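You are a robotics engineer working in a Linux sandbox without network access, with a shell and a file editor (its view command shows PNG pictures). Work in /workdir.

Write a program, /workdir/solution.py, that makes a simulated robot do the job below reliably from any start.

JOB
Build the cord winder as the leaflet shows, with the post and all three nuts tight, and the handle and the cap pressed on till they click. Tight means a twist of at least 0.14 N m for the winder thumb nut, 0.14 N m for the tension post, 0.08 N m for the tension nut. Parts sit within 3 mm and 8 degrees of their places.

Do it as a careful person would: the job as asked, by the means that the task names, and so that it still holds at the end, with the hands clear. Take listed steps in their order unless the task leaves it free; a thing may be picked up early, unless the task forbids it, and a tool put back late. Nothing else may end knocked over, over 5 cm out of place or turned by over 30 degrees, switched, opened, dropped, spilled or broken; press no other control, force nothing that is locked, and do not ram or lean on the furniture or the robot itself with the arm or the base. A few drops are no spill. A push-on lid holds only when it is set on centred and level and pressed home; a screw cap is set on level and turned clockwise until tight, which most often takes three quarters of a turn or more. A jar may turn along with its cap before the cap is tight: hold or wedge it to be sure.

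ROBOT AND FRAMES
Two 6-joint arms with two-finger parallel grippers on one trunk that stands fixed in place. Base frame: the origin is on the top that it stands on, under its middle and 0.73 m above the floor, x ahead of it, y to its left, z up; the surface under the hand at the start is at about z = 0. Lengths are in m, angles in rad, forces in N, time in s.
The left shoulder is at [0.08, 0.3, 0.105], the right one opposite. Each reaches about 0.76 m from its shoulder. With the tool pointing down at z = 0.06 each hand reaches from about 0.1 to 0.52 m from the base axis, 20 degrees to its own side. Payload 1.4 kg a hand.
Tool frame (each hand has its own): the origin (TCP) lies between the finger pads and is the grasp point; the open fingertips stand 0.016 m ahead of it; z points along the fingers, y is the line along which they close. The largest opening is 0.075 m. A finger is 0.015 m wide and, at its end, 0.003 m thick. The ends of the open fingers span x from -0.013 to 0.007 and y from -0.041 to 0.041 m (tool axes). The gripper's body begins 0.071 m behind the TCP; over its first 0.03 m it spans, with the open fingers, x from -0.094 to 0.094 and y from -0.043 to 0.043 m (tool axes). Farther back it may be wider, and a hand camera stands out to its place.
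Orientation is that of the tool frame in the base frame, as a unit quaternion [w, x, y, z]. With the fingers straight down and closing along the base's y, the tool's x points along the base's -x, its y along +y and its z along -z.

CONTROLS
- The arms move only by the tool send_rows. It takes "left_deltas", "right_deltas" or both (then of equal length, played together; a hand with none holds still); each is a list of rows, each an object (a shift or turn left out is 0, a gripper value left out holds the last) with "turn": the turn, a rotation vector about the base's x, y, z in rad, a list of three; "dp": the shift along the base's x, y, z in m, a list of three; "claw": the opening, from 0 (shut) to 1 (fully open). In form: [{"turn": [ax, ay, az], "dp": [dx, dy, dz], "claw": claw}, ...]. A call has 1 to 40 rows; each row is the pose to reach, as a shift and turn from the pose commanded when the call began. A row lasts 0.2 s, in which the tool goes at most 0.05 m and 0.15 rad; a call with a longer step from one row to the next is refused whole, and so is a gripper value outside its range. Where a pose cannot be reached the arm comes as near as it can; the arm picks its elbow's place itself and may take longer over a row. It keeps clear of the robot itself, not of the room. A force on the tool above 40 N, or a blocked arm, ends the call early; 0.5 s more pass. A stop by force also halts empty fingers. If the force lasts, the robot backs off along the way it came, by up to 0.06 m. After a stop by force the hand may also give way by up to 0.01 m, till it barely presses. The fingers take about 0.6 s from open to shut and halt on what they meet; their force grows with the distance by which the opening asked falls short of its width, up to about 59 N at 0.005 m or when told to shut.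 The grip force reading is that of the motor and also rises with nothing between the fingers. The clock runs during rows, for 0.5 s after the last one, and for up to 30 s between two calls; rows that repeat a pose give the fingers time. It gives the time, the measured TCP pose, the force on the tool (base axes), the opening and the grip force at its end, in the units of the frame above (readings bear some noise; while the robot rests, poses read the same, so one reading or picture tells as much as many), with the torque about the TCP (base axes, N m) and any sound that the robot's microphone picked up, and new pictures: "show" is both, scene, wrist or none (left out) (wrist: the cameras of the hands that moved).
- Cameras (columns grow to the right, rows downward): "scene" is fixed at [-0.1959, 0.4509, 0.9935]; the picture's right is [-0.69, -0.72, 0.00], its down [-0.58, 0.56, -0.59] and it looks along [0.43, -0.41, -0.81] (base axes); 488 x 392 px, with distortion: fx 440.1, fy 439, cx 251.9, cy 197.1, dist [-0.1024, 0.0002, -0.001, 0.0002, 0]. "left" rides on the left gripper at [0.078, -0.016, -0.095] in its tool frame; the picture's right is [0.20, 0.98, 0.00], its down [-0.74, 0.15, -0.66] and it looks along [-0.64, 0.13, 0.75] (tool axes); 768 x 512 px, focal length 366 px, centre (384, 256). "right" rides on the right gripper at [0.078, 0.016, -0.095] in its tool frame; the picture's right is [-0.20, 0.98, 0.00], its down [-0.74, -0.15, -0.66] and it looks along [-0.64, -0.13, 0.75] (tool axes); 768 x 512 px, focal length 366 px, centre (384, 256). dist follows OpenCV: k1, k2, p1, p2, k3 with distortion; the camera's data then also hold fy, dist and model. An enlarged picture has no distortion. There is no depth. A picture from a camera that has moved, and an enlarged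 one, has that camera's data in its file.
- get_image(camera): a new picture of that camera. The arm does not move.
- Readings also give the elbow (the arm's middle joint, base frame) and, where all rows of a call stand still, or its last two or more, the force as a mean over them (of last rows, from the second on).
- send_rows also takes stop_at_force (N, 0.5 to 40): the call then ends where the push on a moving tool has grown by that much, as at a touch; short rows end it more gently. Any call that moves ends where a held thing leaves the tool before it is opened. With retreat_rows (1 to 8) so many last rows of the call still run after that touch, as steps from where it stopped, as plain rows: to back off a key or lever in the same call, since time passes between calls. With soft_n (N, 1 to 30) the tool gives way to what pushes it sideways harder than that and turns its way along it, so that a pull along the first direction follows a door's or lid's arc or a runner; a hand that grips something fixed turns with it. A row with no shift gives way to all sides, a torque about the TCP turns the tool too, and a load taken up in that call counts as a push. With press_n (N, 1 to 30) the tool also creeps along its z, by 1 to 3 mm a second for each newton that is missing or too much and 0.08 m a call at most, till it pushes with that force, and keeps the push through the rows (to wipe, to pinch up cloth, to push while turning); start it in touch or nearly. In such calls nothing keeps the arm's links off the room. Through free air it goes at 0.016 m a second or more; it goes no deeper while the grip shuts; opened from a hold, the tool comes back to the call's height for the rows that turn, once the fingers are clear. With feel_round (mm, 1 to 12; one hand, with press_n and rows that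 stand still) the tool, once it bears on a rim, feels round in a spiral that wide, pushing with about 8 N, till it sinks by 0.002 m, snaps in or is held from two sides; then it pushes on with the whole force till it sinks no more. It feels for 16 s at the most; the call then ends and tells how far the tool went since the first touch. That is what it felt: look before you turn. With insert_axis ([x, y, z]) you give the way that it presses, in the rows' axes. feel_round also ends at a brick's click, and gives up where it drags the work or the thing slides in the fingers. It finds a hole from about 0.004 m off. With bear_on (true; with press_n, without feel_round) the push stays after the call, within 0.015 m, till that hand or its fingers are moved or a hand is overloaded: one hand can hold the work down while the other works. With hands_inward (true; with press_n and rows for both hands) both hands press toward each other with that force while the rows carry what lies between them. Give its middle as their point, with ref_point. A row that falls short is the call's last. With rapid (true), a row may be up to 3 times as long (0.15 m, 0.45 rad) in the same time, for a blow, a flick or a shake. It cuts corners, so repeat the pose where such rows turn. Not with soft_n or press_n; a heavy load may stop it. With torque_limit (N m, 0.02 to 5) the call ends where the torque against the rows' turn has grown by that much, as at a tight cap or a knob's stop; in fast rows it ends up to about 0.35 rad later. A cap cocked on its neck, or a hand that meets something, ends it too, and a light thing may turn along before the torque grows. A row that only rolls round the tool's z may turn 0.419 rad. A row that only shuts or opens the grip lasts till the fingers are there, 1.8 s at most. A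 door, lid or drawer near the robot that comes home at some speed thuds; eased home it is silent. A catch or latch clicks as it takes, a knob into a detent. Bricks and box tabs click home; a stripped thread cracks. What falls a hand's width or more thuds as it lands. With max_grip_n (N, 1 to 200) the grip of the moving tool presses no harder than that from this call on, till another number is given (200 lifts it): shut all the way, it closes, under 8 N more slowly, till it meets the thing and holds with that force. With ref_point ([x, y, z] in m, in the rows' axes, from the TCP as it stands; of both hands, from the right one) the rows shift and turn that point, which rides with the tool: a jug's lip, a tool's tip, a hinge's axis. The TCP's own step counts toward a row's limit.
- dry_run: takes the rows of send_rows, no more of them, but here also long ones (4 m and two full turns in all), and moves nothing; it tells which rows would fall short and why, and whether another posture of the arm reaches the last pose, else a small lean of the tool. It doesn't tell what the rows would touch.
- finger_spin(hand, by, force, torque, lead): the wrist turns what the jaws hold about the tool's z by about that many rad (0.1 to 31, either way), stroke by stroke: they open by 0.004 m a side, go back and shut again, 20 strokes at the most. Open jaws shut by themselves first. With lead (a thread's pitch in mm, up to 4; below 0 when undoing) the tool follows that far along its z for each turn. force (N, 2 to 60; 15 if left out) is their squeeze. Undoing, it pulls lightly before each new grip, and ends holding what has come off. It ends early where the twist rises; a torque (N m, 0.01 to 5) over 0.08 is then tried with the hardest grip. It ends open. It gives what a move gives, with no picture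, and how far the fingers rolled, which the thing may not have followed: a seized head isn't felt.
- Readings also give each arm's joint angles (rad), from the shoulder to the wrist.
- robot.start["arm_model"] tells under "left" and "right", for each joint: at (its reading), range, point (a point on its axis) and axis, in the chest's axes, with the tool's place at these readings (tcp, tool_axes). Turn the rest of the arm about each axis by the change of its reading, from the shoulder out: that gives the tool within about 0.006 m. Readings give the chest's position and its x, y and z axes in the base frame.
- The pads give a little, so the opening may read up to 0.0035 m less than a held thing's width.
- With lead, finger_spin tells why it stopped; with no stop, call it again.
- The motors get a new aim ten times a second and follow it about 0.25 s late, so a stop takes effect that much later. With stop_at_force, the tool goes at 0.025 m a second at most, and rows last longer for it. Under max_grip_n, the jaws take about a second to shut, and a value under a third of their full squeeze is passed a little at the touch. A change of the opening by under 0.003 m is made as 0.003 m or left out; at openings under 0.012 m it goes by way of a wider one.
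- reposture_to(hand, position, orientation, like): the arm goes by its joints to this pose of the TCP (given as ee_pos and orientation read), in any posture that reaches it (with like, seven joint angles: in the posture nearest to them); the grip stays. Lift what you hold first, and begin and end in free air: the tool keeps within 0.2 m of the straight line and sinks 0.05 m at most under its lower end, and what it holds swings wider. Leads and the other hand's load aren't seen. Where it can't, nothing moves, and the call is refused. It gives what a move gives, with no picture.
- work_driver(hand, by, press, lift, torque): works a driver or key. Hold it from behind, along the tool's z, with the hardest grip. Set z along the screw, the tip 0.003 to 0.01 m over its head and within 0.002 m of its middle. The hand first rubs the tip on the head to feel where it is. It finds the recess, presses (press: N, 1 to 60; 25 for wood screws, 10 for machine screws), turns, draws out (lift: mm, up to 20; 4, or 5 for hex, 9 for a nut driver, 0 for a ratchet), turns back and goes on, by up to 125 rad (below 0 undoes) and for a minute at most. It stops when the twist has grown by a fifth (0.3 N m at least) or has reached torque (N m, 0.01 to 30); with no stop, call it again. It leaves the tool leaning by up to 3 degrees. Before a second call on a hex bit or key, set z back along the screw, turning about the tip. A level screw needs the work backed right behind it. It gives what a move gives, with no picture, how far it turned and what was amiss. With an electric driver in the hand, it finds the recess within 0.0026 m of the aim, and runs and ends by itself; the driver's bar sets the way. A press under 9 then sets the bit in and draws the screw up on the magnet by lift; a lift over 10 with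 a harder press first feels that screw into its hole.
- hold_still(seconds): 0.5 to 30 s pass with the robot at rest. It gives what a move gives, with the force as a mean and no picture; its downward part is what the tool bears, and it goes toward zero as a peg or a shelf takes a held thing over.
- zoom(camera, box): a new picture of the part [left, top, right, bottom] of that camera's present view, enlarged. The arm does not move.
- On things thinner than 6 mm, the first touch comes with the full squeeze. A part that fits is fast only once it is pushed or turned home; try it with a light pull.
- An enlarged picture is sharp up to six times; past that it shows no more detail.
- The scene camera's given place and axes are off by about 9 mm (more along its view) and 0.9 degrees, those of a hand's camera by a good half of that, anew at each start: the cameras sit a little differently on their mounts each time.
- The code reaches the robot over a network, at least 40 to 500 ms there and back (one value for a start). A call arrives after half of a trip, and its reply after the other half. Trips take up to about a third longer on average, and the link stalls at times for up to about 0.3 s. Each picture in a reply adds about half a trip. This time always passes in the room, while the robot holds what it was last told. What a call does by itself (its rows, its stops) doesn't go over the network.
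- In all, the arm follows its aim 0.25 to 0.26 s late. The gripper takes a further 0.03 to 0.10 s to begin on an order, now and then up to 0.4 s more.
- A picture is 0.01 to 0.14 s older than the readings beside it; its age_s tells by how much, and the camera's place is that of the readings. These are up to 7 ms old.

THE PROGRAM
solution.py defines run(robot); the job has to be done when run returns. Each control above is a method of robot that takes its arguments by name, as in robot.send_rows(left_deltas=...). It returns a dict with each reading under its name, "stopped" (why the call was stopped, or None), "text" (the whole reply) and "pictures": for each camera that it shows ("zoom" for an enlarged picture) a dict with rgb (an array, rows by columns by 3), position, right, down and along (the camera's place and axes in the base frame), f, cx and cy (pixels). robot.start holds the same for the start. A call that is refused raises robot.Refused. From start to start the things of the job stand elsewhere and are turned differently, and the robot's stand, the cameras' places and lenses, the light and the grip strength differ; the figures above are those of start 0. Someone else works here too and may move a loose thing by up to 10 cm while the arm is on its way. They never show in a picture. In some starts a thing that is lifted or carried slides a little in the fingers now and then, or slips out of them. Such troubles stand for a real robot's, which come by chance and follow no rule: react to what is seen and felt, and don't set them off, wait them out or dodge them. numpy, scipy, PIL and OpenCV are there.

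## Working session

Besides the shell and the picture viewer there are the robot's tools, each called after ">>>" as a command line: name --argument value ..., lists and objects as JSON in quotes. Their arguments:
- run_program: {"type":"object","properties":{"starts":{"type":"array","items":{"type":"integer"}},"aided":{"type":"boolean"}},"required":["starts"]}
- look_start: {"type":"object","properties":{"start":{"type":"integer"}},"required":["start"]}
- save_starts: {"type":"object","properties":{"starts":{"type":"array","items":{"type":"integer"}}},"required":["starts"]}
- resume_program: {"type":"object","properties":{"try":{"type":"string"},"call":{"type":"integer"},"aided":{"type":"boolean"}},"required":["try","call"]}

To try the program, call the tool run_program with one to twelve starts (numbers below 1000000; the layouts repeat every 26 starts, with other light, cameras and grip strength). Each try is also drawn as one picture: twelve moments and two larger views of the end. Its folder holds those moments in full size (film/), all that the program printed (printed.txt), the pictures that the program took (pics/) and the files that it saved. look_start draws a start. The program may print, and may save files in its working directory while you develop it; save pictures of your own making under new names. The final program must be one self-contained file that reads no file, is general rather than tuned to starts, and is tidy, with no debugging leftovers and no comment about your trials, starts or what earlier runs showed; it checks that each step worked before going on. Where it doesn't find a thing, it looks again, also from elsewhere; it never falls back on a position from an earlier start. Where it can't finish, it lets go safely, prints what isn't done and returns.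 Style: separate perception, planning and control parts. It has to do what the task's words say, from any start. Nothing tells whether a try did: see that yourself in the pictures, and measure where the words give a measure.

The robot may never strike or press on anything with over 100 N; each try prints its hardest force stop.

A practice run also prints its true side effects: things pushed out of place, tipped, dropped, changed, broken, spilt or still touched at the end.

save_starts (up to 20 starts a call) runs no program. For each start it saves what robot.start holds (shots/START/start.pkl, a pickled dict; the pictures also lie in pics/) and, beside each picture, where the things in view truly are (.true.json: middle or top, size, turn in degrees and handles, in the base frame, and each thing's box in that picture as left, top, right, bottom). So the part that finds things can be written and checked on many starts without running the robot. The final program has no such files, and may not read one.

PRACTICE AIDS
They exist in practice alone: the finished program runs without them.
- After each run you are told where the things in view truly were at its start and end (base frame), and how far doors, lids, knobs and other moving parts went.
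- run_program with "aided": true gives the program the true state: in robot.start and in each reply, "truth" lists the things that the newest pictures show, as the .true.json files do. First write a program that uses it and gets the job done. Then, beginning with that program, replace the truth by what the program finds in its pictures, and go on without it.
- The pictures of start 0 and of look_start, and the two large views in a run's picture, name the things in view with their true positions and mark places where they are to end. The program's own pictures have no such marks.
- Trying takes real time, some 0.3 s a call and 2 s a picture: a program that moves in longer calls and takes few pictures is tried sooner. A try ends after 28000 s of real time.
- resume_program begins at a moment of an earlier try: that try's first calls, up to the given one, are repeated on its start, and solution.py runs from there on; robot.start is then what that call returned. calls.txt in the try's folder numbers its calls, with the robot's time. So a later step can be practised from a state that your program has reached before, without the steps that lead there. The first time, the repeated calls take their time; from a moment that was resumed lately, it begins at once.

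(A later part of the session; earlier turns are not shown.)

View /workdir/runs/028_start74/film.png

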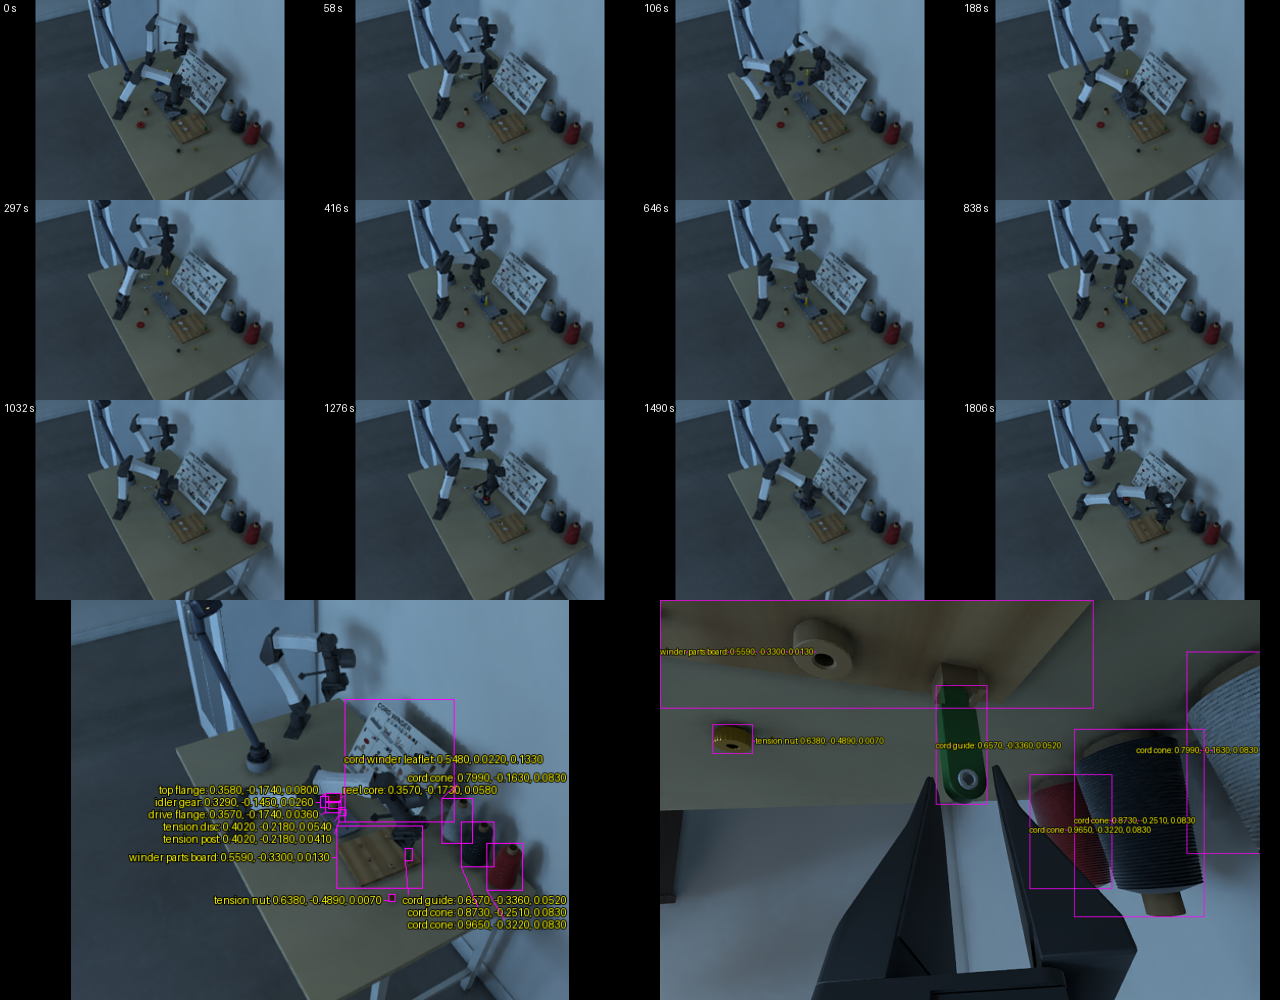

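```bash
cd /workdir && tail -75 runs/028_start74/calls.txt | cut -c1-220; ls runs/028_start74/pics | tail -30
```

```text
926 1693.8 s zoom
927 1697.0 s send_rows
928 1697.1 s get_image
929 1697.5 s zoom
930 1704.6 s send_rows
931 1704.7 s get_image
932 1705.0 s zoom
933 1706.9 s send_rows
934 1707.7 s send_rows
935 1709.4 s send_rows
936 1710.4 s send_rows
937 1711.9 s send_rows
938 1713.7 s send_rows
939 1715.4 s send_rows
940 1716.3 s send_rows
941 1717.4 s send_rows
942 1718.8 s send_rows
943 1719.7 s send_rows
944 1720.8 s send_rows
945 1722.8 s send_rows
946 1726.5 s send_rows
947 1726.6 s get_image
948 1727.0 s zoom
949 1732.4 s send_rows
950 1732.6 s get_image
951 1732.9 s zoom
952 1734.7 s send_rows
953 1736.4 s send_rows
954 1737.5 s send_rows
955 1738.5 s send_rows
956 1739.6 s send_rows
957 1741.3 s send_rows
958 1742.8 s send_rows
959 1744.2 s send_rows
960 1745.4 s send_rows
961 1746.3 s send_rows
962 1747.2 s send_rows
963 1751.1 s send_rows
964 1752.0 s send_rows
965 1754.6 s send_rows
966 1755.5 s send_rows
967 1758.0 s send_rows
968 1758.8 s send_rows
969 1761.5 s send_rows
970 1762.3 s send_rows
971 1765.0 s send_rows
972 1765.8 s send_rows
973 1768.4 s send_rows
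974 1769.3 s send_rows
975 1771.9 s send_rows
976 1772.8 s send_rows
977 1775.3 s send_rows
978 1776.2 s send_rows
979 1778.8 s send_rows
980 1779.7 s send_rows
981 1782.3 s send_rows
982 1783.1 s send_rows
983 1785.7 s send_rows
984 1786.6 s send_rows
985 1789.1 s send_rows
986 1790.0 s send_rows
987 1792.5 s send_rows
988 1793.3 s send_rows
989 1794.4 s send_rows
990 1795.3 s send_rows
991 1796.5 s send_rows
992 1797.3 s send_rows
993 1798.5 s send_rows
994 1799.3 s send_rows
995 1800.5 s send_rows
996 1801.4 s send_rows
997 1802.5 s send_rows
998 1803.3 s send_rows
999 1804.6 s send_rows
1000 1805.5 s send_rows
956_zoom.json
956_zoom.png
958_right.json
958_right.png
959_zoom.json
959_zoom.png
961_right.json
961_right.png
962_zoom.json
962_zoom.png
972_right.json
972_right.png
973_zoom.json
973_zoom.png
981_right.json
981_right.png
982_zoom.json
982_zoom.png
987_right.json
987_right.png
988_zoom.json
988_zoom.png
990_right.json
990_right.png
991_zoom.json
991_zoom.png
993_right.json
993_right.png
994_zoom.json
994_zoom.png
```

```bash
cd /workdir && cat src/k_job.py
```

```text
# ======================================================================================
# The job
# ======================================================================================

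class Step:
    """One part of the leaflet and its place on the plate, or on the crank wheel where x is None (lengths in mm).

    gates: the heights over its place at which it has to find a way in.
    tooth: the turn in degrees by which to feel for teeth at the last gate.
    keyed: it has to line up with the pinion's flats.
    twist: the torque in N m that makes it tight. snaps: it is pressed on till it clicks.
    end: the height over its place to which the hand leads it before it is fastened or let go."""

    def __init__(self, name, kind, x, z, gates, tooth=0, keyed=False, twist=0.0, snaps=False, flipped=False, end=-3):
        self.name, self.kind, self.on_crank, self.keyed, self.twist, self.snaps = name, kind, x is None, keyed, twist, snaps
        self.place = pose(np.array([PIN_X if x is None else x, 0, z]) * MM) @ (kind.flip if flipped else np.eye(4))
        self.gates, self.tooth, self.fastens, self.end = np.array(gates) * MM, tooth * DEG, bool(twist or snaps), end * MM


STEPS = [Step("reel pinion", PINION, REEL_X, 16, [80.4, 71.5]),
         Step("idler gear", IDLER, IDLER_X, 16, [26.4, 19.5, 9.4], tooth=4),
         Step("crank wheel", CRANK, CRANK_X, 16, [48, 39.5, 9.4], tooth=3),
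         Step("crank handle", HANDLE, None, 38, [24], snaps=True, end=5),
         Step("idler cap", CAP, IDLER_X, 36.8, [6.2], snaps=True),
         Step("thumb nut on the crank wheel", THUMB_NUT, CRANK_X, 55, [9.8], twist=0.14, end=2),
         Step("drive flange", DRIVE_FLANGE, REEL_X, 29.5, [66.9, 56.5], keyed=True, end=7),
         Step("reel core", CORE, REEL_X, 35.3, [61.1, 5.6]),
         Step("top flange", TOP_FLANGE, REEL_X, 73, [23.4, 13, 5.7]),
         Step("thumb nut on the reel", THUMB_NUT, REEL_X, 87, [10.2], twist=0.14, end=2),
         Step("tension post", POST, POST_X, 5.9, [8.4], twist=0.14, end=1),
         Step("lower tension disc", DISC, POST_X, 46.7, [25.6], end=1.5),
         Step("upper tension disc", DISC, POST_X, 51.4, [24.6], flipped=True, end=1.5),
         Step("tension spring", SPRING, POST_X, 52.4, [23.6], end=1),
         Step("cord guide", GUIDE, SLOT_X, 2, [12]),
         Step("tension nut", TENSION_NUT, POST_X, 66, [11.1], twist=0.08, end=3)]


class Handling:
    """Finds loose parts and gets them into a hand in the right way."""

    def __init__(self, rig, survey):
        self.rig, self.room, self.survey = rig, rig.room, survey
        self.misses, self.efforts, self.failures = [], collections.Counter(), collections.Counter()

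    def rooms(self, part):
        return {arm.model: self.rig.room_of(arm).without(part) for arm in self.rig.arms.values()}

    def leeway(self, part):
        """The room that the fingers need beside a part; it grows while attempts to take the part fail."""
        return 1.5 * MM * min(self.failures[part], 3)

    def takings(self, part, awkward=False):
        grasps = grasps_of(part, ground_of(part, self.room.things), awkward)
        found = [taking for arm, room in self.rooms(part).items() for taking in takings_of(arm, room, part, grasps, self.leeway(part))]
        for missed in (hand for hand in self.misses if np.linalg.norm(hand[:3, 3] - part.middle) < part.mesh.size + 15 * MM):
            for taking in found:
                taking.cost += 4 * np.exp(5 * (np.trace(missed[:3, :3].T @ (part.pose @ taking.grasp.hand)[:3, :3]) - 3))
        return sorted(found, key=lambda taking: taking.cost)

    def take(self, part, taking):
        """Take a part; a way of taking it that fails is avoided afterwards."""
        self.misses.append(part.pose @ taking.grasp.hand)
        self.failures[part] += 1
        hold = Hold.take(self.rig, part, taking)
        self.misses.pop()
        self.failures[part] = self.efforts[part] = 0
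        return hold

    def spots(self, part):
        ground = np.argwhere(grown(self.survey.tabletop, -12)) * SEARCH_GRID.pitch + SEARCH_GRID.corner
        return free_spots(self.room.without(part), ground, list(self.rooms(part)), part)

    def find(self, kind, upright=1.0):
        """A loose part of a kind, freshly looked at; one with its z as upright as given is preferred."""
        for _ in range(5):
            if kind in self.survey.missing() and (kind is DISC or not self.survey.loose(kind)):
                self.survey.search([kind], self.survey.last_known.get(kind))
            parts = self.survey.loose(kind)
            if not parts:
                break
            part = min(parts, key=lambda part: -part.pose[2, 2] * upright)
            self.efforts[part] += 1
            if self.efforts[part] == 5:
                self.survey.question(part)
            elif self.survey.inspect(part):
                return part
        raise Trouble(f"the {kind.name} cannot be found")

    def plan(self, part, goal_for):
        """The first taking on a part's way to a goal, or None, and the layover to which it leads, if any."""
        for awkward in (False, True):
            taking, layover = plan_fetching(self.rooms(part), part, self.takings(part, awkward), goal_for, self.spots(part))
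            if taking:
                return taking, layover
        return None, None

    def fetch(self, step, goal_for):
        """Take the step's part so that it can be brought to its goal, first turning it or making room if need be."""
        for _ in range(8):
            part = self.find(step.kind, step.place[2, 2])
            if self.failures[part] > 3 and self.failures.pop(part) and self.shove(part, False):
                continue
            taking, layover = self.plan(part, goal_for)
            DEV.say(' plan %.1f' % DEV.cost, taking and (taking.arm.side, round(taking.grasp.lean / DEG)), 'layover' if layover else '')  #DEV
            if taking is None:
                self.make_room(part, goal_for)
                continue
            hold = self.take(part, taking)
            if layover is None:
                return hold
            hold.set_down(layover.goal_for(hold.grasp))
        raise Trouble(f"the {step.kind.name} cannot be brought the right way up")

    def make_room(self, part, goal_for):
        """Make a part easier to take, by moving a neighbour aside or by sliding the part itself."""
        neighbours = sorted((other for other in self.survey.loose() if other is not part and other.kind is not DISC),
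                            key=lambda other: np.linalg.norm(other.middle - part.middle) - other.mesh.size)[:4]
        if self.clear_for(lambda: self.plan(part, goal_for)[0], neighbours):
            return
        for suffices in (True, False):
            if self.shove(part, suffices) or self.clear_for(functools.partial(self.plan_shove, part, suffices), neighbours):
                return
        if not self.failures.pop(part, 0):
            raise Trouble(f"the {part.kind.name} cannot be taken as it lies")

    def clear_for(self, planner, neighbours):
        """Move one of some parts aside if the planner then finds a plan. Tells whether one was moved."""
        things = self.room.things
        for group in [[other] for other in neighbours] + [neighbours]:
            self.room.things = [thing for thing in things if thing not in group]
            helps = planner()
            self.room.things = things
            if helps and (any(self.set_aside(other) for other in group) or any(self.shove(other, False) for other in group)):
                return True
        return False

    def set_aside(self, part):
        """Move a part to a roomy place. Tells whether that could be done, or the part has gone by itself."""
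        if not self.survey.inspect(part):
            return True
        layover = Layover(part, self.spots(part))
        for awkward in (False, True):
            taking = plan_transfer(self.rooms(part), self.takings(part, awkward), layover.goal_for)[1]
            if taking:
                DEV.say(' aside', part.kind.name, taking.arm.side, round(taking.grasp.lean / DEG))  #DEV
                hold = self.take(part, taking)
                hold.set_down(layover.goal_for(hold.grasp))
                return True
        return False

    def plan_shove(self, part, suffices):
        """The taking behind a part and a way to a handier place, or None; suffices: it can be taken there."""
        rooms, ground = self.rooms(part), ground_of(part, self.room.things)
        if holders_near(self.room.things, part.kind, part.middle, 7 * MM):
            return None
        grasps, broad = grasps_of(part, ground), part.kind.radius > 25 * MM and abs(part.pose[2, 2]) > 0.8
        for way, on_top in itertools.product(ways_to_ease(self.room.without(part), list(rooms), part), (False, True)[:1 + broad]):
            moved = Thing(part.mesh, shifted(part.pose, way), part.kind)
            if suffices and sum(len(takings_of(arm, room, moved, grasps, self.leeway(part))) for arm, room in rooms.items()) < 3:
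                continue
            shoves = [shove_along(arm, Room([*room.things, part]), part, ground, way, on_top) for arm, room in rooms.items()]
            if any(shoves) and self.survey.tabletop[SEARCH_GRID.index(moved.middle)]:
                return min(filter(None, shoves), key=lambda taking: taking.cost), way
        return None

    def shove(self, part, suffices):
        """Slide a part to a handier place. Tells whether there was a way to."""
        plan = self.plan_shove(part, suffices)
        if plan:
            DEV.say(' shove', part.kind.name, plan[0].arm.side, plan[1] * 1e3, 180 - tilt_of(part.pose @ plan[0].grasp.hand) / DEG)  #DEV
            Hold.shove(self.rig, part, *plan)
        return plan is not None

    def put_away(self, hold):
        """Leave a held part at a roomy place or where it was taken; if that keeps failing, under the hand."""
        self.failures[hold.part] += 1
        if self.failures[hold.part] > 3:
            hold.lower()
            return
        lying = Thing(hold.part.mesh, hold.kind.flip, hold.kind)
        goal = Layover(lying, self.spots(hold.part)).goal_for(hold.grasp)
        hold.set_down(Goal(np.concatenate([goal.poses, hold.origin[None]]), np.r_[goal.costs, 20], goal.lift))


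class Job:
    """Builds the winder step by step."""

    def __init__(self, robot):
        self.rig = Rig(robot)
        self.room, self.survey, self.handling = self.rig.room, None, None
        self.placed, self.fastened, self.done = {}, set(), []
        self.key_offsets = itertools.cycle(np.array([0, 30, 10, 40, -10, 20]) * DEG)

    def take_stock(self):
        """Find everything."""
        if self.survey is None:
            self.survey = Survey(self.rig, *self.rig.get_bearings())
            self.handling = Handling(self.rig, self.survey)
            for board in self.room.of_shape(BOARD):
                self.rig.calibrate(self.rig.nearest(board.middle), BOARD, 4)
        self.survey.search(KIT)
        self.room.put(LOW_THINGS)
        DEV.surveyed(self)  #DEV
        return True

    def persist(self, action, tries):
        """Repeat an action till it tells that it is done, recovering from troubles. Tells whether it came to that."""
        for _ in range(tries):
            try:
                self.recover()
                if action():
                    return True
            except (Trouble, *DEGENERATE) as trouble:
                isinstance(trouble, Trouble) or DEV.say('PRINT CRASH ' + traceback.format_exc())  #DEV
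                print("Trying again, as", trouble)
                self.rig.troubled = True
        return False

    def recover(self):
        """After a trouble, get the working hand empty and clear, and each arm's command known."""
        hold, arm = self.rig.hold, self.rig.working
        if hold and hold.part in self.survey.mounted:
            hold.let_go(30 * MM)
        elif hold and hold.is_held():
            hold.arm.withdraw(20 * MM)
            self.handling.put_away(hold)
        elif hold:
            hold.part.pose, self.rig.hold = hold.pose, None
            self.survey.forget(hold.part)
        if self.rig.troubled and arm:
            arm.relax()
            arm.set_gap(min(arm.gap + 8 * MM * (arm.gap < self.rig.NARROW or arm.squeezing), FULL_OPENING))
            with contextlib.suppress(Trouble):
                arm.withdraw(30 * MM)
        self.rig.troubled = False
        for arm in self.rig.arms.values():
            if arm.adrift:
                self.rig.use(arm)
                self.rig.park(arm)

    def clear_plate(self):
        """Move one loose part off the plate. Tells whether none is left that could be moved."""
        self.survey.track_down()
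        plate = Room(self.room.of_shape(PLATE))
        for part in self.survey.loose():
            over = apply(part.pose, part.kind.skin[:, :3]) * [1, 1, 0] + 5 * MM * EZ
            if plate.gaps(over, 0.0, 10 * MM).min() < -4 * MM and self.handling.set_aside(part):
                return False
        return True

    def build(self):
        for step in STEPS:
            DEV.step(self, step)  #DEV
            self.persist(self.clear_plate, 8)
            if not self.persist(functools.partial(self.advance, step), 18):
                return
            self.done.append(step)

    def rest(self):
        if self.rig.working:
            self.rig.park(self.rig.working)
        return True

    def finish(self):
        """Let go, park the arms and tell what is not done."""
        self.persist(self.rest, 7)
        left = [step.name for step in STEPS if step not in self.done]
        print("Not done: " + ", ".join(left) if left else "The cord winder is built.")

    def built_in(self, kind):
        return next(part for part in self.placed.values() if part.kind is kind)

    def seat_of(self, step):
        return (self.built_in(CRANK).pose if step.on_crank else self.rig.calibration.plate) @ step.place

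    def goal_of(self, step, grasp):
        """The ways to put a step's part, so held, in place; one to be pressed or screwed is best held from above."""
        kind = step.kind
        turns = np.pi + np.arange(-75, 76, 7.5) * DEG if kind is CRANK else np.array([0, np.pi]) if kind is GUIDE else full_circle(24)
        costs = 3 * np.abs(turns - np.pi) * (kind is CRANK) + 2.0 * (step.fastens and grasp.lean > 10 * DEG)
        seat = self.seat_of(step) @ (kind.flip if kind.reversible and grasp.lean > 90 * DEG else np.eye(4))
        return Goal(spun(seat, turns), costs if grasp.width > Grasp.THIN else np.inf, step.gates[0] + 10 * MM)

    def mount(self, step, part):
        """Take a part to be on the step's spindle. Gives the part."""
        self.placed[step] = part
        self.survey.mounted.add(part)
        self.fastened.discard(step)
        return part

    def advance(self, step):
        """Bring a step's part one stage on: onto its spindle, down to its seat, or fast. Tells whether it is done."""
        if step not in self.placed and self.survey.lost_near(step.kind, self.seat_of(step)[:3, 3]):
            self.room.things.append(self.mount(step, Thing(step.kind.mesh, self.seat_of(step), step.kind)))
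        height = self.check(step) if step in self.placed else None
        if height is not None and height < 2.5 * MM and (step in self.fastened or not step.fastens):
            return True
        hold, seat = self.put_on(step) if height is None else self.retake(step, height)
        for gate in step.gates[1:]:
            if height is None or gate < height + 3 * MM:
                seat = hold.lead_through(seat, gate, step.tooth * (gate == step.gates[-1]))
            if seat is None:
                raise Trouble(f"the {step.name} does not go down")
        if step.keyed:
            flats = azimuth(self.built_in(PINION).pose[:3, 0]) + next(self.key_offsets)
            hold.line_up(shifted(seat, step.end * EZ), flats, step.kind.period)
            DEV.keyed(hold, flats)  #DEV
        elif height is not None or step.gates[-1] - 7 * MM > step.end:
            hold.glide(shifted(seat, step.end * EZ), 5 * MM)
        left = hold.pose
        if step.fastens and hold.grasp.lean < 12 * DEG:
            if hold.press_home() if step.snaps else Screwing(hold, seat, step.twist).run():
                self.fastened.add(step)
            left = seat
        hold.let_go(max(30 * MM, step.gates[0] - 12 * MM), left)
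        return False

    def sight_seat(self, step, arm, view, load=()):
        """The motion that takes a step's seat from where it is thought to be to where a view shows it."""
        shift, before = self.rig.misplacement(view, load), self.seat_of(step)
        if step.on_crank or step.keyed and load:
            wheel = self.built_in(CRANK if step.on_crank else PINION)
            picture = arm.enlarged(view, wheel.middle, wheel.mesh.size + 10 * MM)
            fit = fit_seated(view, picture, wheel.kind, shift @ wheel.pose, [*self.room.without(wheel).things, *load])
            DEV.say('  wheel', fit.support, fit.visible, difference(view.camera @ fit.pose, shift @ wheel.pose) * DEV.U6)  #DEV
            if fit.support > 0.35:
                seen = view.camera @ fit.pose
                wheel.pose = upright(*wheel.pose[:3, 3], azimuth((inv(shift) @ seen)[:3, 0]))
                if step.on_crank:
                    return shifted(shift, (apply(seen, step.place[:3, 3]) - apply(shift, before[:3, 3])) * [1, 1, 0])
        return shift

    def put_on(self, step):
        """Fetch the step's part and lead it past its first gate. Gives the hold and the seat as the hand finds it."""
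        hold = self.handling.fetch(step, functools.partial(self.goal_of, step))
        self.rig.listen()
        for _ in range(4):
            goal = self.goal_of(step, hold.grasp)
            turn = inv(self.seat_of(step)) @ hold.carry_over(goal)
            view, planned = hold.look(), self.seat_of(step) @ turn
            seat = self.sight_seat(step, hold.arm, view, [Thing(hold.part.mesh, hold.pose, hold.kind)]) @ planned
            DEV.hover(hold, seat, planned)  #DEV
            if np.linalg.norm(difference(hold.pose, seat)[3:] * [1, 1, 0.4 * bool(step.kind.sides)]) > 8 * DEG:
                continue
            if step.kind is POST:
                hold.gauge(view, shifted(seat, (PLATE_TOP * MM - step.place[2, 3]) * EZ + 9 * MM * self.rig.calibration.plate[:3, 0]))
            found = hold.lead_through(seat, step.gates[0])
            if found is not None and not (step.kind.tips and hold.has_tipped()):
                self.mount(step, hold.part)
                return hold, found
            hold.arm.withdraw(goal.lift - hold.height_over(seat))
        raise Trouble(f"the {step.name} does not go on")

    def retake(self, step, height):
        """Grip a part that is on its spindle at a height over its seat; a part to be fastened is gripped from above."""
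        part = self.placed[step]
        ground = part.kind.bottom(part.pose) - 5 * MM * (part.kind is DISC)
        grasps = [grasp for grasp in grasps_of(part, ground) if grasp.lean < 10 * DEG or not step.fastens]
        takings = [taking for arm, room in self.handling.rooms(part).items() for taking in takings_of(arm, room, part, grasps)]
        if not takings:
            raise Trouble(f"the {step.name} cannot be gripped where it is")
        taking = min(takings, key=lambda taking: taking.cost + 3 * taking.grasp.lean + strains_at([taking.arm], part.middle[None]).item())
        arm = self.rig.arms[taking.arm.side]
        part.pose = self.sight_seat(step, arm, Hold.hover(self.rig, arm, part, taking)) @ part.pose
        Hold.come_down(arm, part, taking.grasp)
        return Hold.close(self.rig, arm, part, taking.grasp), shifted(part.pose, -height * EZ)

    def check(self, step):
        """How high over its seat a placed part is seen to be; None if it is not there after all."""
        part, avoid, best = self.placed[step], [], None
        rises = np.unique(np.round(np.r_[0, 4 * MM, 8 * MM, step.gates[1:], step.gates[0] - 4 * MM], 3))
        for attempt in range(3):
            arm = self.rig.working
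            near = arm and not attempt and np.linalg.norm(arm.hand[:3, 3] - part.middle) < 0.13
            arm, view = (arm, self.rig.look(arm)) if near else self.rig.look_at(part.middle, part.mesh.size, avoid)
            avoid.append(unit(view.camera[:3, 3] - part.middle))
            seat = self.seat_of(step)
            seat = turned(seat, (azimuth(part.pose[:3, 0]) - azimuth(seat[:3, 0])) * EZ)
            shown = self.sight_seat(step, arm, view) @ seat
            picture = arm.enlarged(view, part.middle, part.mesh.size + 12 * MM + 0.5 * rises[-1])
            others = self.room.without(part).things
            fit = fit_seated(view, picture, step.kind, shown, others, rises)
            seen = Thing(part.mesh, view.camera @ fit.pose, part.kind)
            miss = difference(seen.pose, shown)
            DEV.checked(view, step, fit, miss, shown)  #DEV
            if fit.visible > 0.25 and np.linalg.norm(miss[:2]) < 3.5 * MM and Scan(view).has_colour(seen, others):
                best = max(best or (0,), (fit.support, miss[2], miss[5]))
                if fit.support > 0.4 and miss[2] < 2.5 * MM or fit.support > 0.5 and step.fastens and step not in self.fastened:
                    break
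        if best is None or best[0] < 0.3:
            self.survey.forget(self.placed.pop(step))
            return None
        _, height, turn = best
        seat = self.seat_of(step)
        seat = turned(seat, (azimuth(part.pose[:3, 0]) - azimuth(seat[:3, 0]) + turn * (not step.keyed)) * EZ)
        part.pose = shifted(seat, height * (height > 2.5 * MM) * EZ)
        return height


def run(robot):
    job = Job(robot)
    DEV.job = job  #DEV
    if job.persist(job.take_stock, 5):
        job.build()
    job.finish()
```

```bash
cd /workdir && cat src/j_skills.py
```

```text
# ======================================================================================
# Control: taking, leaving and fitting parts
# ======================================================================================

class Hold:
    """A part in a hand."""

    def __init__(self, rig, arm, part, grasp):
        self.rig, self.arm, self.part, self.kind, self.grasp = rig, arm, part, part.kind, grasp
        self.origin, rig.hold = part.pose, self
        rig.room.things.remove(part)

    @classmethod
    def take(cls, rig, part, taking):
        """Grip a loose part and lift it; one that is kept in a holder has to come straight out of it first."""
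        arm = cls.reach_for(rig, part, taking)
        hold = cls.close(rig, arm, part, taking.grasp)
        kept = bool(holders_near(rig.room.things, part.kind, part.middle, 9 * MM))
        shortfall = arm.withdraw(28 * MM) if kept else 0.0
        kept and DEV.say('  pull out', shortfall * 1e3, arm.force)  #DEV
        if shortfall > 13 * MM:
            hold.glide(hold.origin, 8 * MM)
            hold.let_go(Taking.LIFT)
            raise Trouble(f"the {part.kind.name} sticks in its holder")
        arm.withdraw(Taking.LIFT * (not kept), Taking.DRAW)
        return hold

    @classmethod
    def shove(cls, rig, part, taking, way):
        """Slide a loose part along a way with the shut fingers."""
        arm = cls.reach_for(rig, part, taking)
        for share in (0, 1.1) if taking.press else (1.1,):
            arm.glide(shifted(part.pose @ taking.grasp.hand, share * way), 4 * MM, taking.press)
        part.pose = shifted(part.pose, way)
        arm.glide(shifted(arm.hand, 4 * MM * (EZ - unit(way) * (not taking.press))))
        arm.withdraw(Taking.LIFT, Taking.DRAW)

    @classmethod
    def reach_for(cls, rig, part, taking):
        """Go over a loose part, look at it again and come down, feeling for the ground if it is near. Gives the arm."""
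        arm, grasp, others = rig.arms[taking.arm.side], taking.grasp, rig.room.without(part).things
        below = room_below(part, grasp, taking.gap, ground_of(part, others))
        view = cls.hover(rig, arm, part, taking)
        rig.sight_marks(view)
        picture = arm.enlarged(view, part.middle, part.mesh.size + 14 * MM)
        fit = refit_part(view, picture, part, 13 * MM, others, rig.height_doubt(view, part.middle))
        DEV.note('refit', view, part=part, fit=fit)  #DEV
        if fit.support < 0.3:
            raise Trouble(f"the {part.kind.name} is not where it was")
        before, part.pose = part.pose, view.camera @ fit.pose
        if not part.kind.sides:
            grasp.hand = upright(0, 0, 0, azimuth((inv(part.pose) @ before)[:3, 0])) @ grasp.hand
        cls.come_down(arm, part, grasp)
        sunk = arm.touch_down(part.pose @ grasp.hand, Grasp.PAD, below, 9 * MM) if below < 4.5 * MM else None
        DEV.say('  touch below %.1f' % (below * 1e3), sunk and sunk * 1e3, arm.force)  #DEV
        if sunk is not None:
            if sunk < below - 7 * MM:
                raise Trouble(f"the fingers met something over the {part.kind.name}")
            aside = (with_depth_mended(view, part, below - sunk, MM) - part.pose)[:2, 3]
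            part.pose = shifted(part.pose, [*aside, below - sunk])
            arm.glide(shifted(part.pose @ grasp.hand, -min(below, 0.7 * MM) * EZ))
        return arm

    @staticmethod
    def hover(rig, arm, part, taking):
        rig.use(arm)
        rig.travel(arm, arm.model.solve(backed_off(part.pose @ taking.grasp.hand, Taking.LIFT, Taking.DRAW)), taking.gap)
        return rig.look(arm)

    @staticmethod
    def come_down(arm, part, grasp):
        goal = part.pose @ grasp.hand
        arm.glide(backed_off(goal, Taking.LIFT + 2 * MM), 10 * MM)
        arm.trim(Grasp.PAD, apply(goal, Grasp.PAD), 1.5 * MM, 2)
        arm.glide(goal, 7 * MM)
        if (apply(arm.hand, Grasp.PAD) - apply(goal, Grasp.PAD))[2] > 7 * MM:
            raise Trouble(f"the fingers met something over the {part.kind.name}")

    @classmethod
    def close(cls, rig, arm, part, grasp):
        arm.settle(part.pose @ grasp.hand, Grasp.PAD)
        miss = apply(part.pose @ grasp.hand, Grasp.PAD) - apply(arm.hand, Grasp.PAD)  #DEV
        arm.grip(part.kind.squeeze)
        DEV.say('  closed gap %.1f of %.1f' % (arm.gap * 1e3, grasp.width * 1e3), miss * 1e3, arm.force)  #DEV
        if not -4.5 * MM < arm.gap - grasp.width < 2.5 * MM:
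            raise Trouble(f"the fingers did not close on the {part.kind.name}")
        return cls(rig, arm, part, grasp.closed(inv(part.pose) @ arm.hand))

    @property
    def pose(self):
        return self.arm.hand @ inv(self.grasp.hand)

    @property
    def foot(self):
        """The middle of the part's lower end, in the hand's frame."""
        return apply(inv(self.grasp.hand), self.kind.height * EZ * (self.pose[2, 2] < 0))

    def is_held(self):
        return self.arm.gap > max(self.grasp.width - 9 * MM, 0.25 * self.grasp.width)

    def look(self):
        """Find how the part sits between the fingers. Gives the view."""
        if not self.is_held():
            raise Trouble(f"the {self.kind.name} has slipped out")
        view = self.rig.look(self.arm)
        picture = self.arm.enlarged(view, apply(self.pose, self.part.mesh.centre), self.part.mesh.size + 6 * MM)
        fit = fit_load(view, picture, self.kind, self.grasp.hand)
        DEV.say('  load sup %.2f' % fit.support, difference(self.arm.model.mount @ fit.pose, inv(self.grasp.hand)) * DEV.U6)  #DEV
        DEV.note('load', view, part=self.part, fit=fit, hand=self.grasp.hand)  #DEV
        if fit.support > 0.25:
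            self.grasp = Grasp(self.kind, inv(self.arm.model.mount @ fit.pose), self.grasp.width)
        return view

    def carry_over(self, goal):
        """Carry the part to the lift above the best pose of a goal. Gives that pose."""
        cost, T = goal.best(self.arm.model, self.rig.room_of(self.arm), self.grasp)
        if cost == np.inf:
            cost, T = goal.best(self.arm.model, self.rig.room_of(self.arm), self.grasp, -3 * MM)
        if cost == np.inf:
            raise Trouble(f"the {self.kind.name} cannot be left as it is held")
        self.rig.travel(self.arm, self.arm.model.solve(shifted(T, goal.lift * EZ) @ self.grasp.hand), load=self.grasp.load)
        return T

    def glide(self, T, pace=15 * MM):
        self.arm.glide(T @ self.grasp.hand, pace)

    def release(self):
        self.arm.relax()
        self.arm.set_gap(min(self.grasp.width + Grasp.ROOM_TO_LEAVE + MM, FULL_OPENING))

    def let_go(self, lift, T=None):
        """Leave the part, which then is at the pose T if that is known better than the hand tells."""
        self.part.pose = self.pose if T is None else T
        self.release()
        self.rig.hold = None
        self.rig.room.things.append(self.part)
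        self.arm.withdraw(lift)

    def set_down(self, goal):
        T = self.carry_over(goal)
        self.look()
        self.glide(shifted(T, 6 * MM * EZ))
        self.arm.touch_down(T @ self.grasp.hand, self.foot, -MM, 7 * MM)
        self.let_go(goal.lift, self.kind.grounded(self.pose, self.kind.bottom(T)))

    def lower(self):
        """Leave the part on whatever is straight under it."""
        with contextlib.suppress(Trouble):
            self.arm.touch_down(self.arm.hand, self.foot, 0.0, self.kind.bottom(self.pose))
        self.let_go(30 * MM)

    def gauge(self, view, T):
        """Correct how deep the part is thought to sit in the hand, by standing it where its pose is known to be T."""
        self.glide(shifted(T, 7 * MM * EZ), 8 * MM)
        sunk = self.arm.touch_down(T @ self.grasp.hand, self.foot, 0.0, 6 * MM)
        DEV.say('  gauge', sunk and sunk * 1e3)  #DEV
        if sunk is not None and abs(sunk) < 6 * MM:
            sight = apply(self.pose, self.part.mesh.centre) - apply(self.arm.hand, view.arm.mount[:3, 3])
            self.grasp.hand = inv(shifted(self.pose, sight * sunk / min(sight[2], -0.05))) @ self.arm.hand
        self.glide(shifted(T, 4 * MM * EZ))

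    def has_tipped(self):
        """Whether a new look shows that the part has turned between the fingers."""
        before = self.grasp.hand[2, :3]
        self.look()
        return angle_between(before, self.grasp.hand[2, :3]) > 9 * DEG

    def height_over(self, T):
        """How high the part's foot is over where it would be in the pose T."""
        return (apply(self.arm.hand, self.foot) - apply(T @ self.grasp.hand, self.foot))[2]

    def poise(self, T):
        """Bring the part down to a pose in free air, its foot truly over its place. Gives how far the arm droops."""
        droop = 0.0
        if not -1.2 * MM < self.height_over(T) < 3 * MM:
            self.glide(shifted(T, 3 * MM * EZ), 8 * MM)
            droop = np.clip(3 * MM - self.height_over(T), -MM, 6 * MM)
            self.glide(shifted(T, droop * EZ), 3 * MM)
        self.arm.trim(self.foot, apply(T @ self.grasp.hand, self.foot), 0.5 * MM, 4)
        return droop

    def can_be_at(self, T):
        """Whether the hand can hold the part in a pose, with room to spare for the joints."""
        body = self.rig.body(self.arm)
        q = self.arm.model.solve(np.array([shifted(T, rise * EZ) for rise in (0, 6 * MM)]) @ self.grasp.hand)
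        return body.reaches(q).all() and body.clearance(q).min() > -MM

    def line_up(self, T, wanted, period):
        """Turn the part at the pose T till it points in a wanted direction, give or take whole periods."""
        least = wrap((wanted - azimuth(T[:3, 0])) * 2 * np.pi / period) * period / (2 * np.pi)
        goal = next((each for each in spun(T, np.array([least, least - np.sign(least) * period])) if self.can_be_at(each)), T)
        for each in (T, goal):
            self.glide(shifted(each, 4 * MM * EZ), 8 * MM)
        self.poise(goal)

    def lead_through(self, seat, gate, tooth=0.0):
        """Lower the part past a height at which it may catch. Gives the seat as turned or shifted, or None.

        It feels for teeth by turning, else ever further sideways, mostly along the pads, where it is least sure."""
        random, across = np.random.default_rng(round(self.arm.reply["clock"])), unit(self.arm.hand[:3, 1] * [1, 1, 0])
        for attempt in range(10 if tooth else 8):
            aim = turned(seat, tooth * ((attempt + 1) // 2) * (-1) ** attempt * EZ)
            if not tooth:
                aside = random.uniform(0.3, 0.5) * (-1) ** attempt * np.cross(across, EZ) + random.uniform(-0.25, 0.25) * across
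                aim = shifted(aim, attempt * MM * aside)
            if attempt and tooth and not self.can_be_at(shifted(aim, gate * EZ)):
                continue
            droop = self.poise(shifted(aim, (gate + 2.5 * MM) * EZ))
            e0 = apply(self.arm.hand, self.foot) - apply(aim @ self.grasp.hand, self.foot)  #DEV
            self.glide(shifted(aim, (gate + min(droop, 2 * MM) - 7 * MM) * EZ), 2.5 * MM)
            DEV.gate(self, gate, attempt, e0, apply(self.arm.hand, self.foot) - apply(aim @ self.grasp.hand, self.foot), droop)  #DEV
            if self.height_over(aim) < gate - 2.8 * MM:
                return aim
            if self.kind.tips and self.has_tipped():
                break
        return None

    def press_home(self):
        """Press down ever harder till the part clicks. Tells whether it did."""
        arm = self.arm
        arm.grip(200)
        for force in (8, 15, 22, 28, 34, 40, 45):
            if self.rig.clicked() or arm.force[2] > 32:
                break
            arm.exert(self.pose[:3, 3], -force * EZ)
            DEV.say('  press', force, arm.force, self.pose[2, 3] * 1e3, arm.heard)  #DEV
        return self.rig.clicked()


class Screwing:
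    """Turns a part that sits on its thread home, stroke by stroke, and tightens it."""

    def __init__(self, hold, seat, twist):
        self.hold, self.arm, self.axis, self.twist = hold, hold.arm, seat[:3, 3], twist
        self.body = hold.rig.body(hold.arm, hold.grasp.width + Grasp.ROOM_TO_LEAVE + MM)
        self.squeeze = 80 * twist + 4

    def arc_of(self, hand):
        return arc_nearest(screwing_arcs(self.body, hand, self.axis, MM))

    def run(self):
        """Tells whether the part has become tight."""
        arm, kind = self.arm, self.hold.kind
        self.start_thread()
        hand = turned(arm.hand, swing_between(arm.hand[:3, 2], -EZ))
        hand[:3, 3] = self.axis + (kind.waists[0, 1] + 2 * MM + FINGER_TIP[0, 2]) * EZ
        arc = self.arc_of(hand)
        if arc is None:
            raise Trouble(f"there is no room to turn the {kind.name}")
        self.hold.release()
        at, turned_by = np.clip(0, *arc), 0.0
        arm.glide(turned(hand, at * EZ))
        DEV.say('  arc', np.array(arc) / DEG)  #DEV
        while turned_by < 16 * 2 * np.pi:
            arm.circle(hand, self.axis, at, arc[1])
            arm.grip(self.squeeze)
            if not self.hold.is_held():
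                raise Trouble(f"the {kind.name} is not on its thread")
            stiff = self.stroke(hand, arc[1], arc[0])
            turned_by += arc[1] - arc[0]
            self.hold.release()
            at = self.angle_of(hand, arc[0])
            if stiff or turned_by > 7 * 2 * np.pi:
                start = min(arc[0] + 100 * DEG, arc[1])
                arm.circle(hand, self.axis, at, start)
                if self.tighten(hand, start, arc[0]):
                    return True
                self.hold.release()
                at = self.angle_of(hand, start)
        return False

    def angle_of(self, hand, near):
        """By how much the hand is turned from a pose."""
        return near + wrap(azimuth(self.arm.hand[:3, 0]) - azimuth(hand[:3, 0]) - near)

    def start_thread(self):
        """Press lightly while turning the part back and then forward, without letting go of it."""
        hand = shifted(self.arm.hand, (self.axis - self.hold.pose[:3, 3]) * [1, 1, 0])
        arc = self.arc_of(hand)
        if arc and arc[0] <= 0 <= arc[1]:
            self.arm.grip(self.squeeze)
            self.stroke(hand, 0, arc[1], 2.5)
            self.stroke(hand, arc[1], arc[0], 2.5)

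    def stroke(self, hand, start, end, force=1.5):
        """Turn with a light grip, in which a seated part slips. Tells whether the part resisted."""
        try:
            self.arm.circle(hand, self.axis, start, end, force)
        except Trouble:
            DEV.say('  stroke stopped', self.arm.reply['stopped'])  #DEV
            if np.linalg.norm(self.arm.force) > 20:
                raise
            return True
        DEV.stroke(self, hand, end)  #DEV
        return self.arm.twist > 0.07 + 0.35 * self.twist

    def tighten(self, hand, start, end):
        """Turn by small steps with the hardest grip. Tells whether the twist rose well over what counts as tight."""
        arm, enough, twists = self.arm, 0.11 + 1.8 * self.twist, [0.0]
        arm.grip(200)
        for angle in np.arange(start - 4 * DEG, end, -4 * DEG):
            arm.follow(arm.model.solve(turned(hand, angle * EZ)[None]))
            twists.append(arm.twist)
            DEV.twisted(self, hand, angle)  #DEV
            if twists[-1] > enough or len(twists) > 8 and max(twists) < 0.14:
                break
        return max(twists) > 0.85 * enough
```

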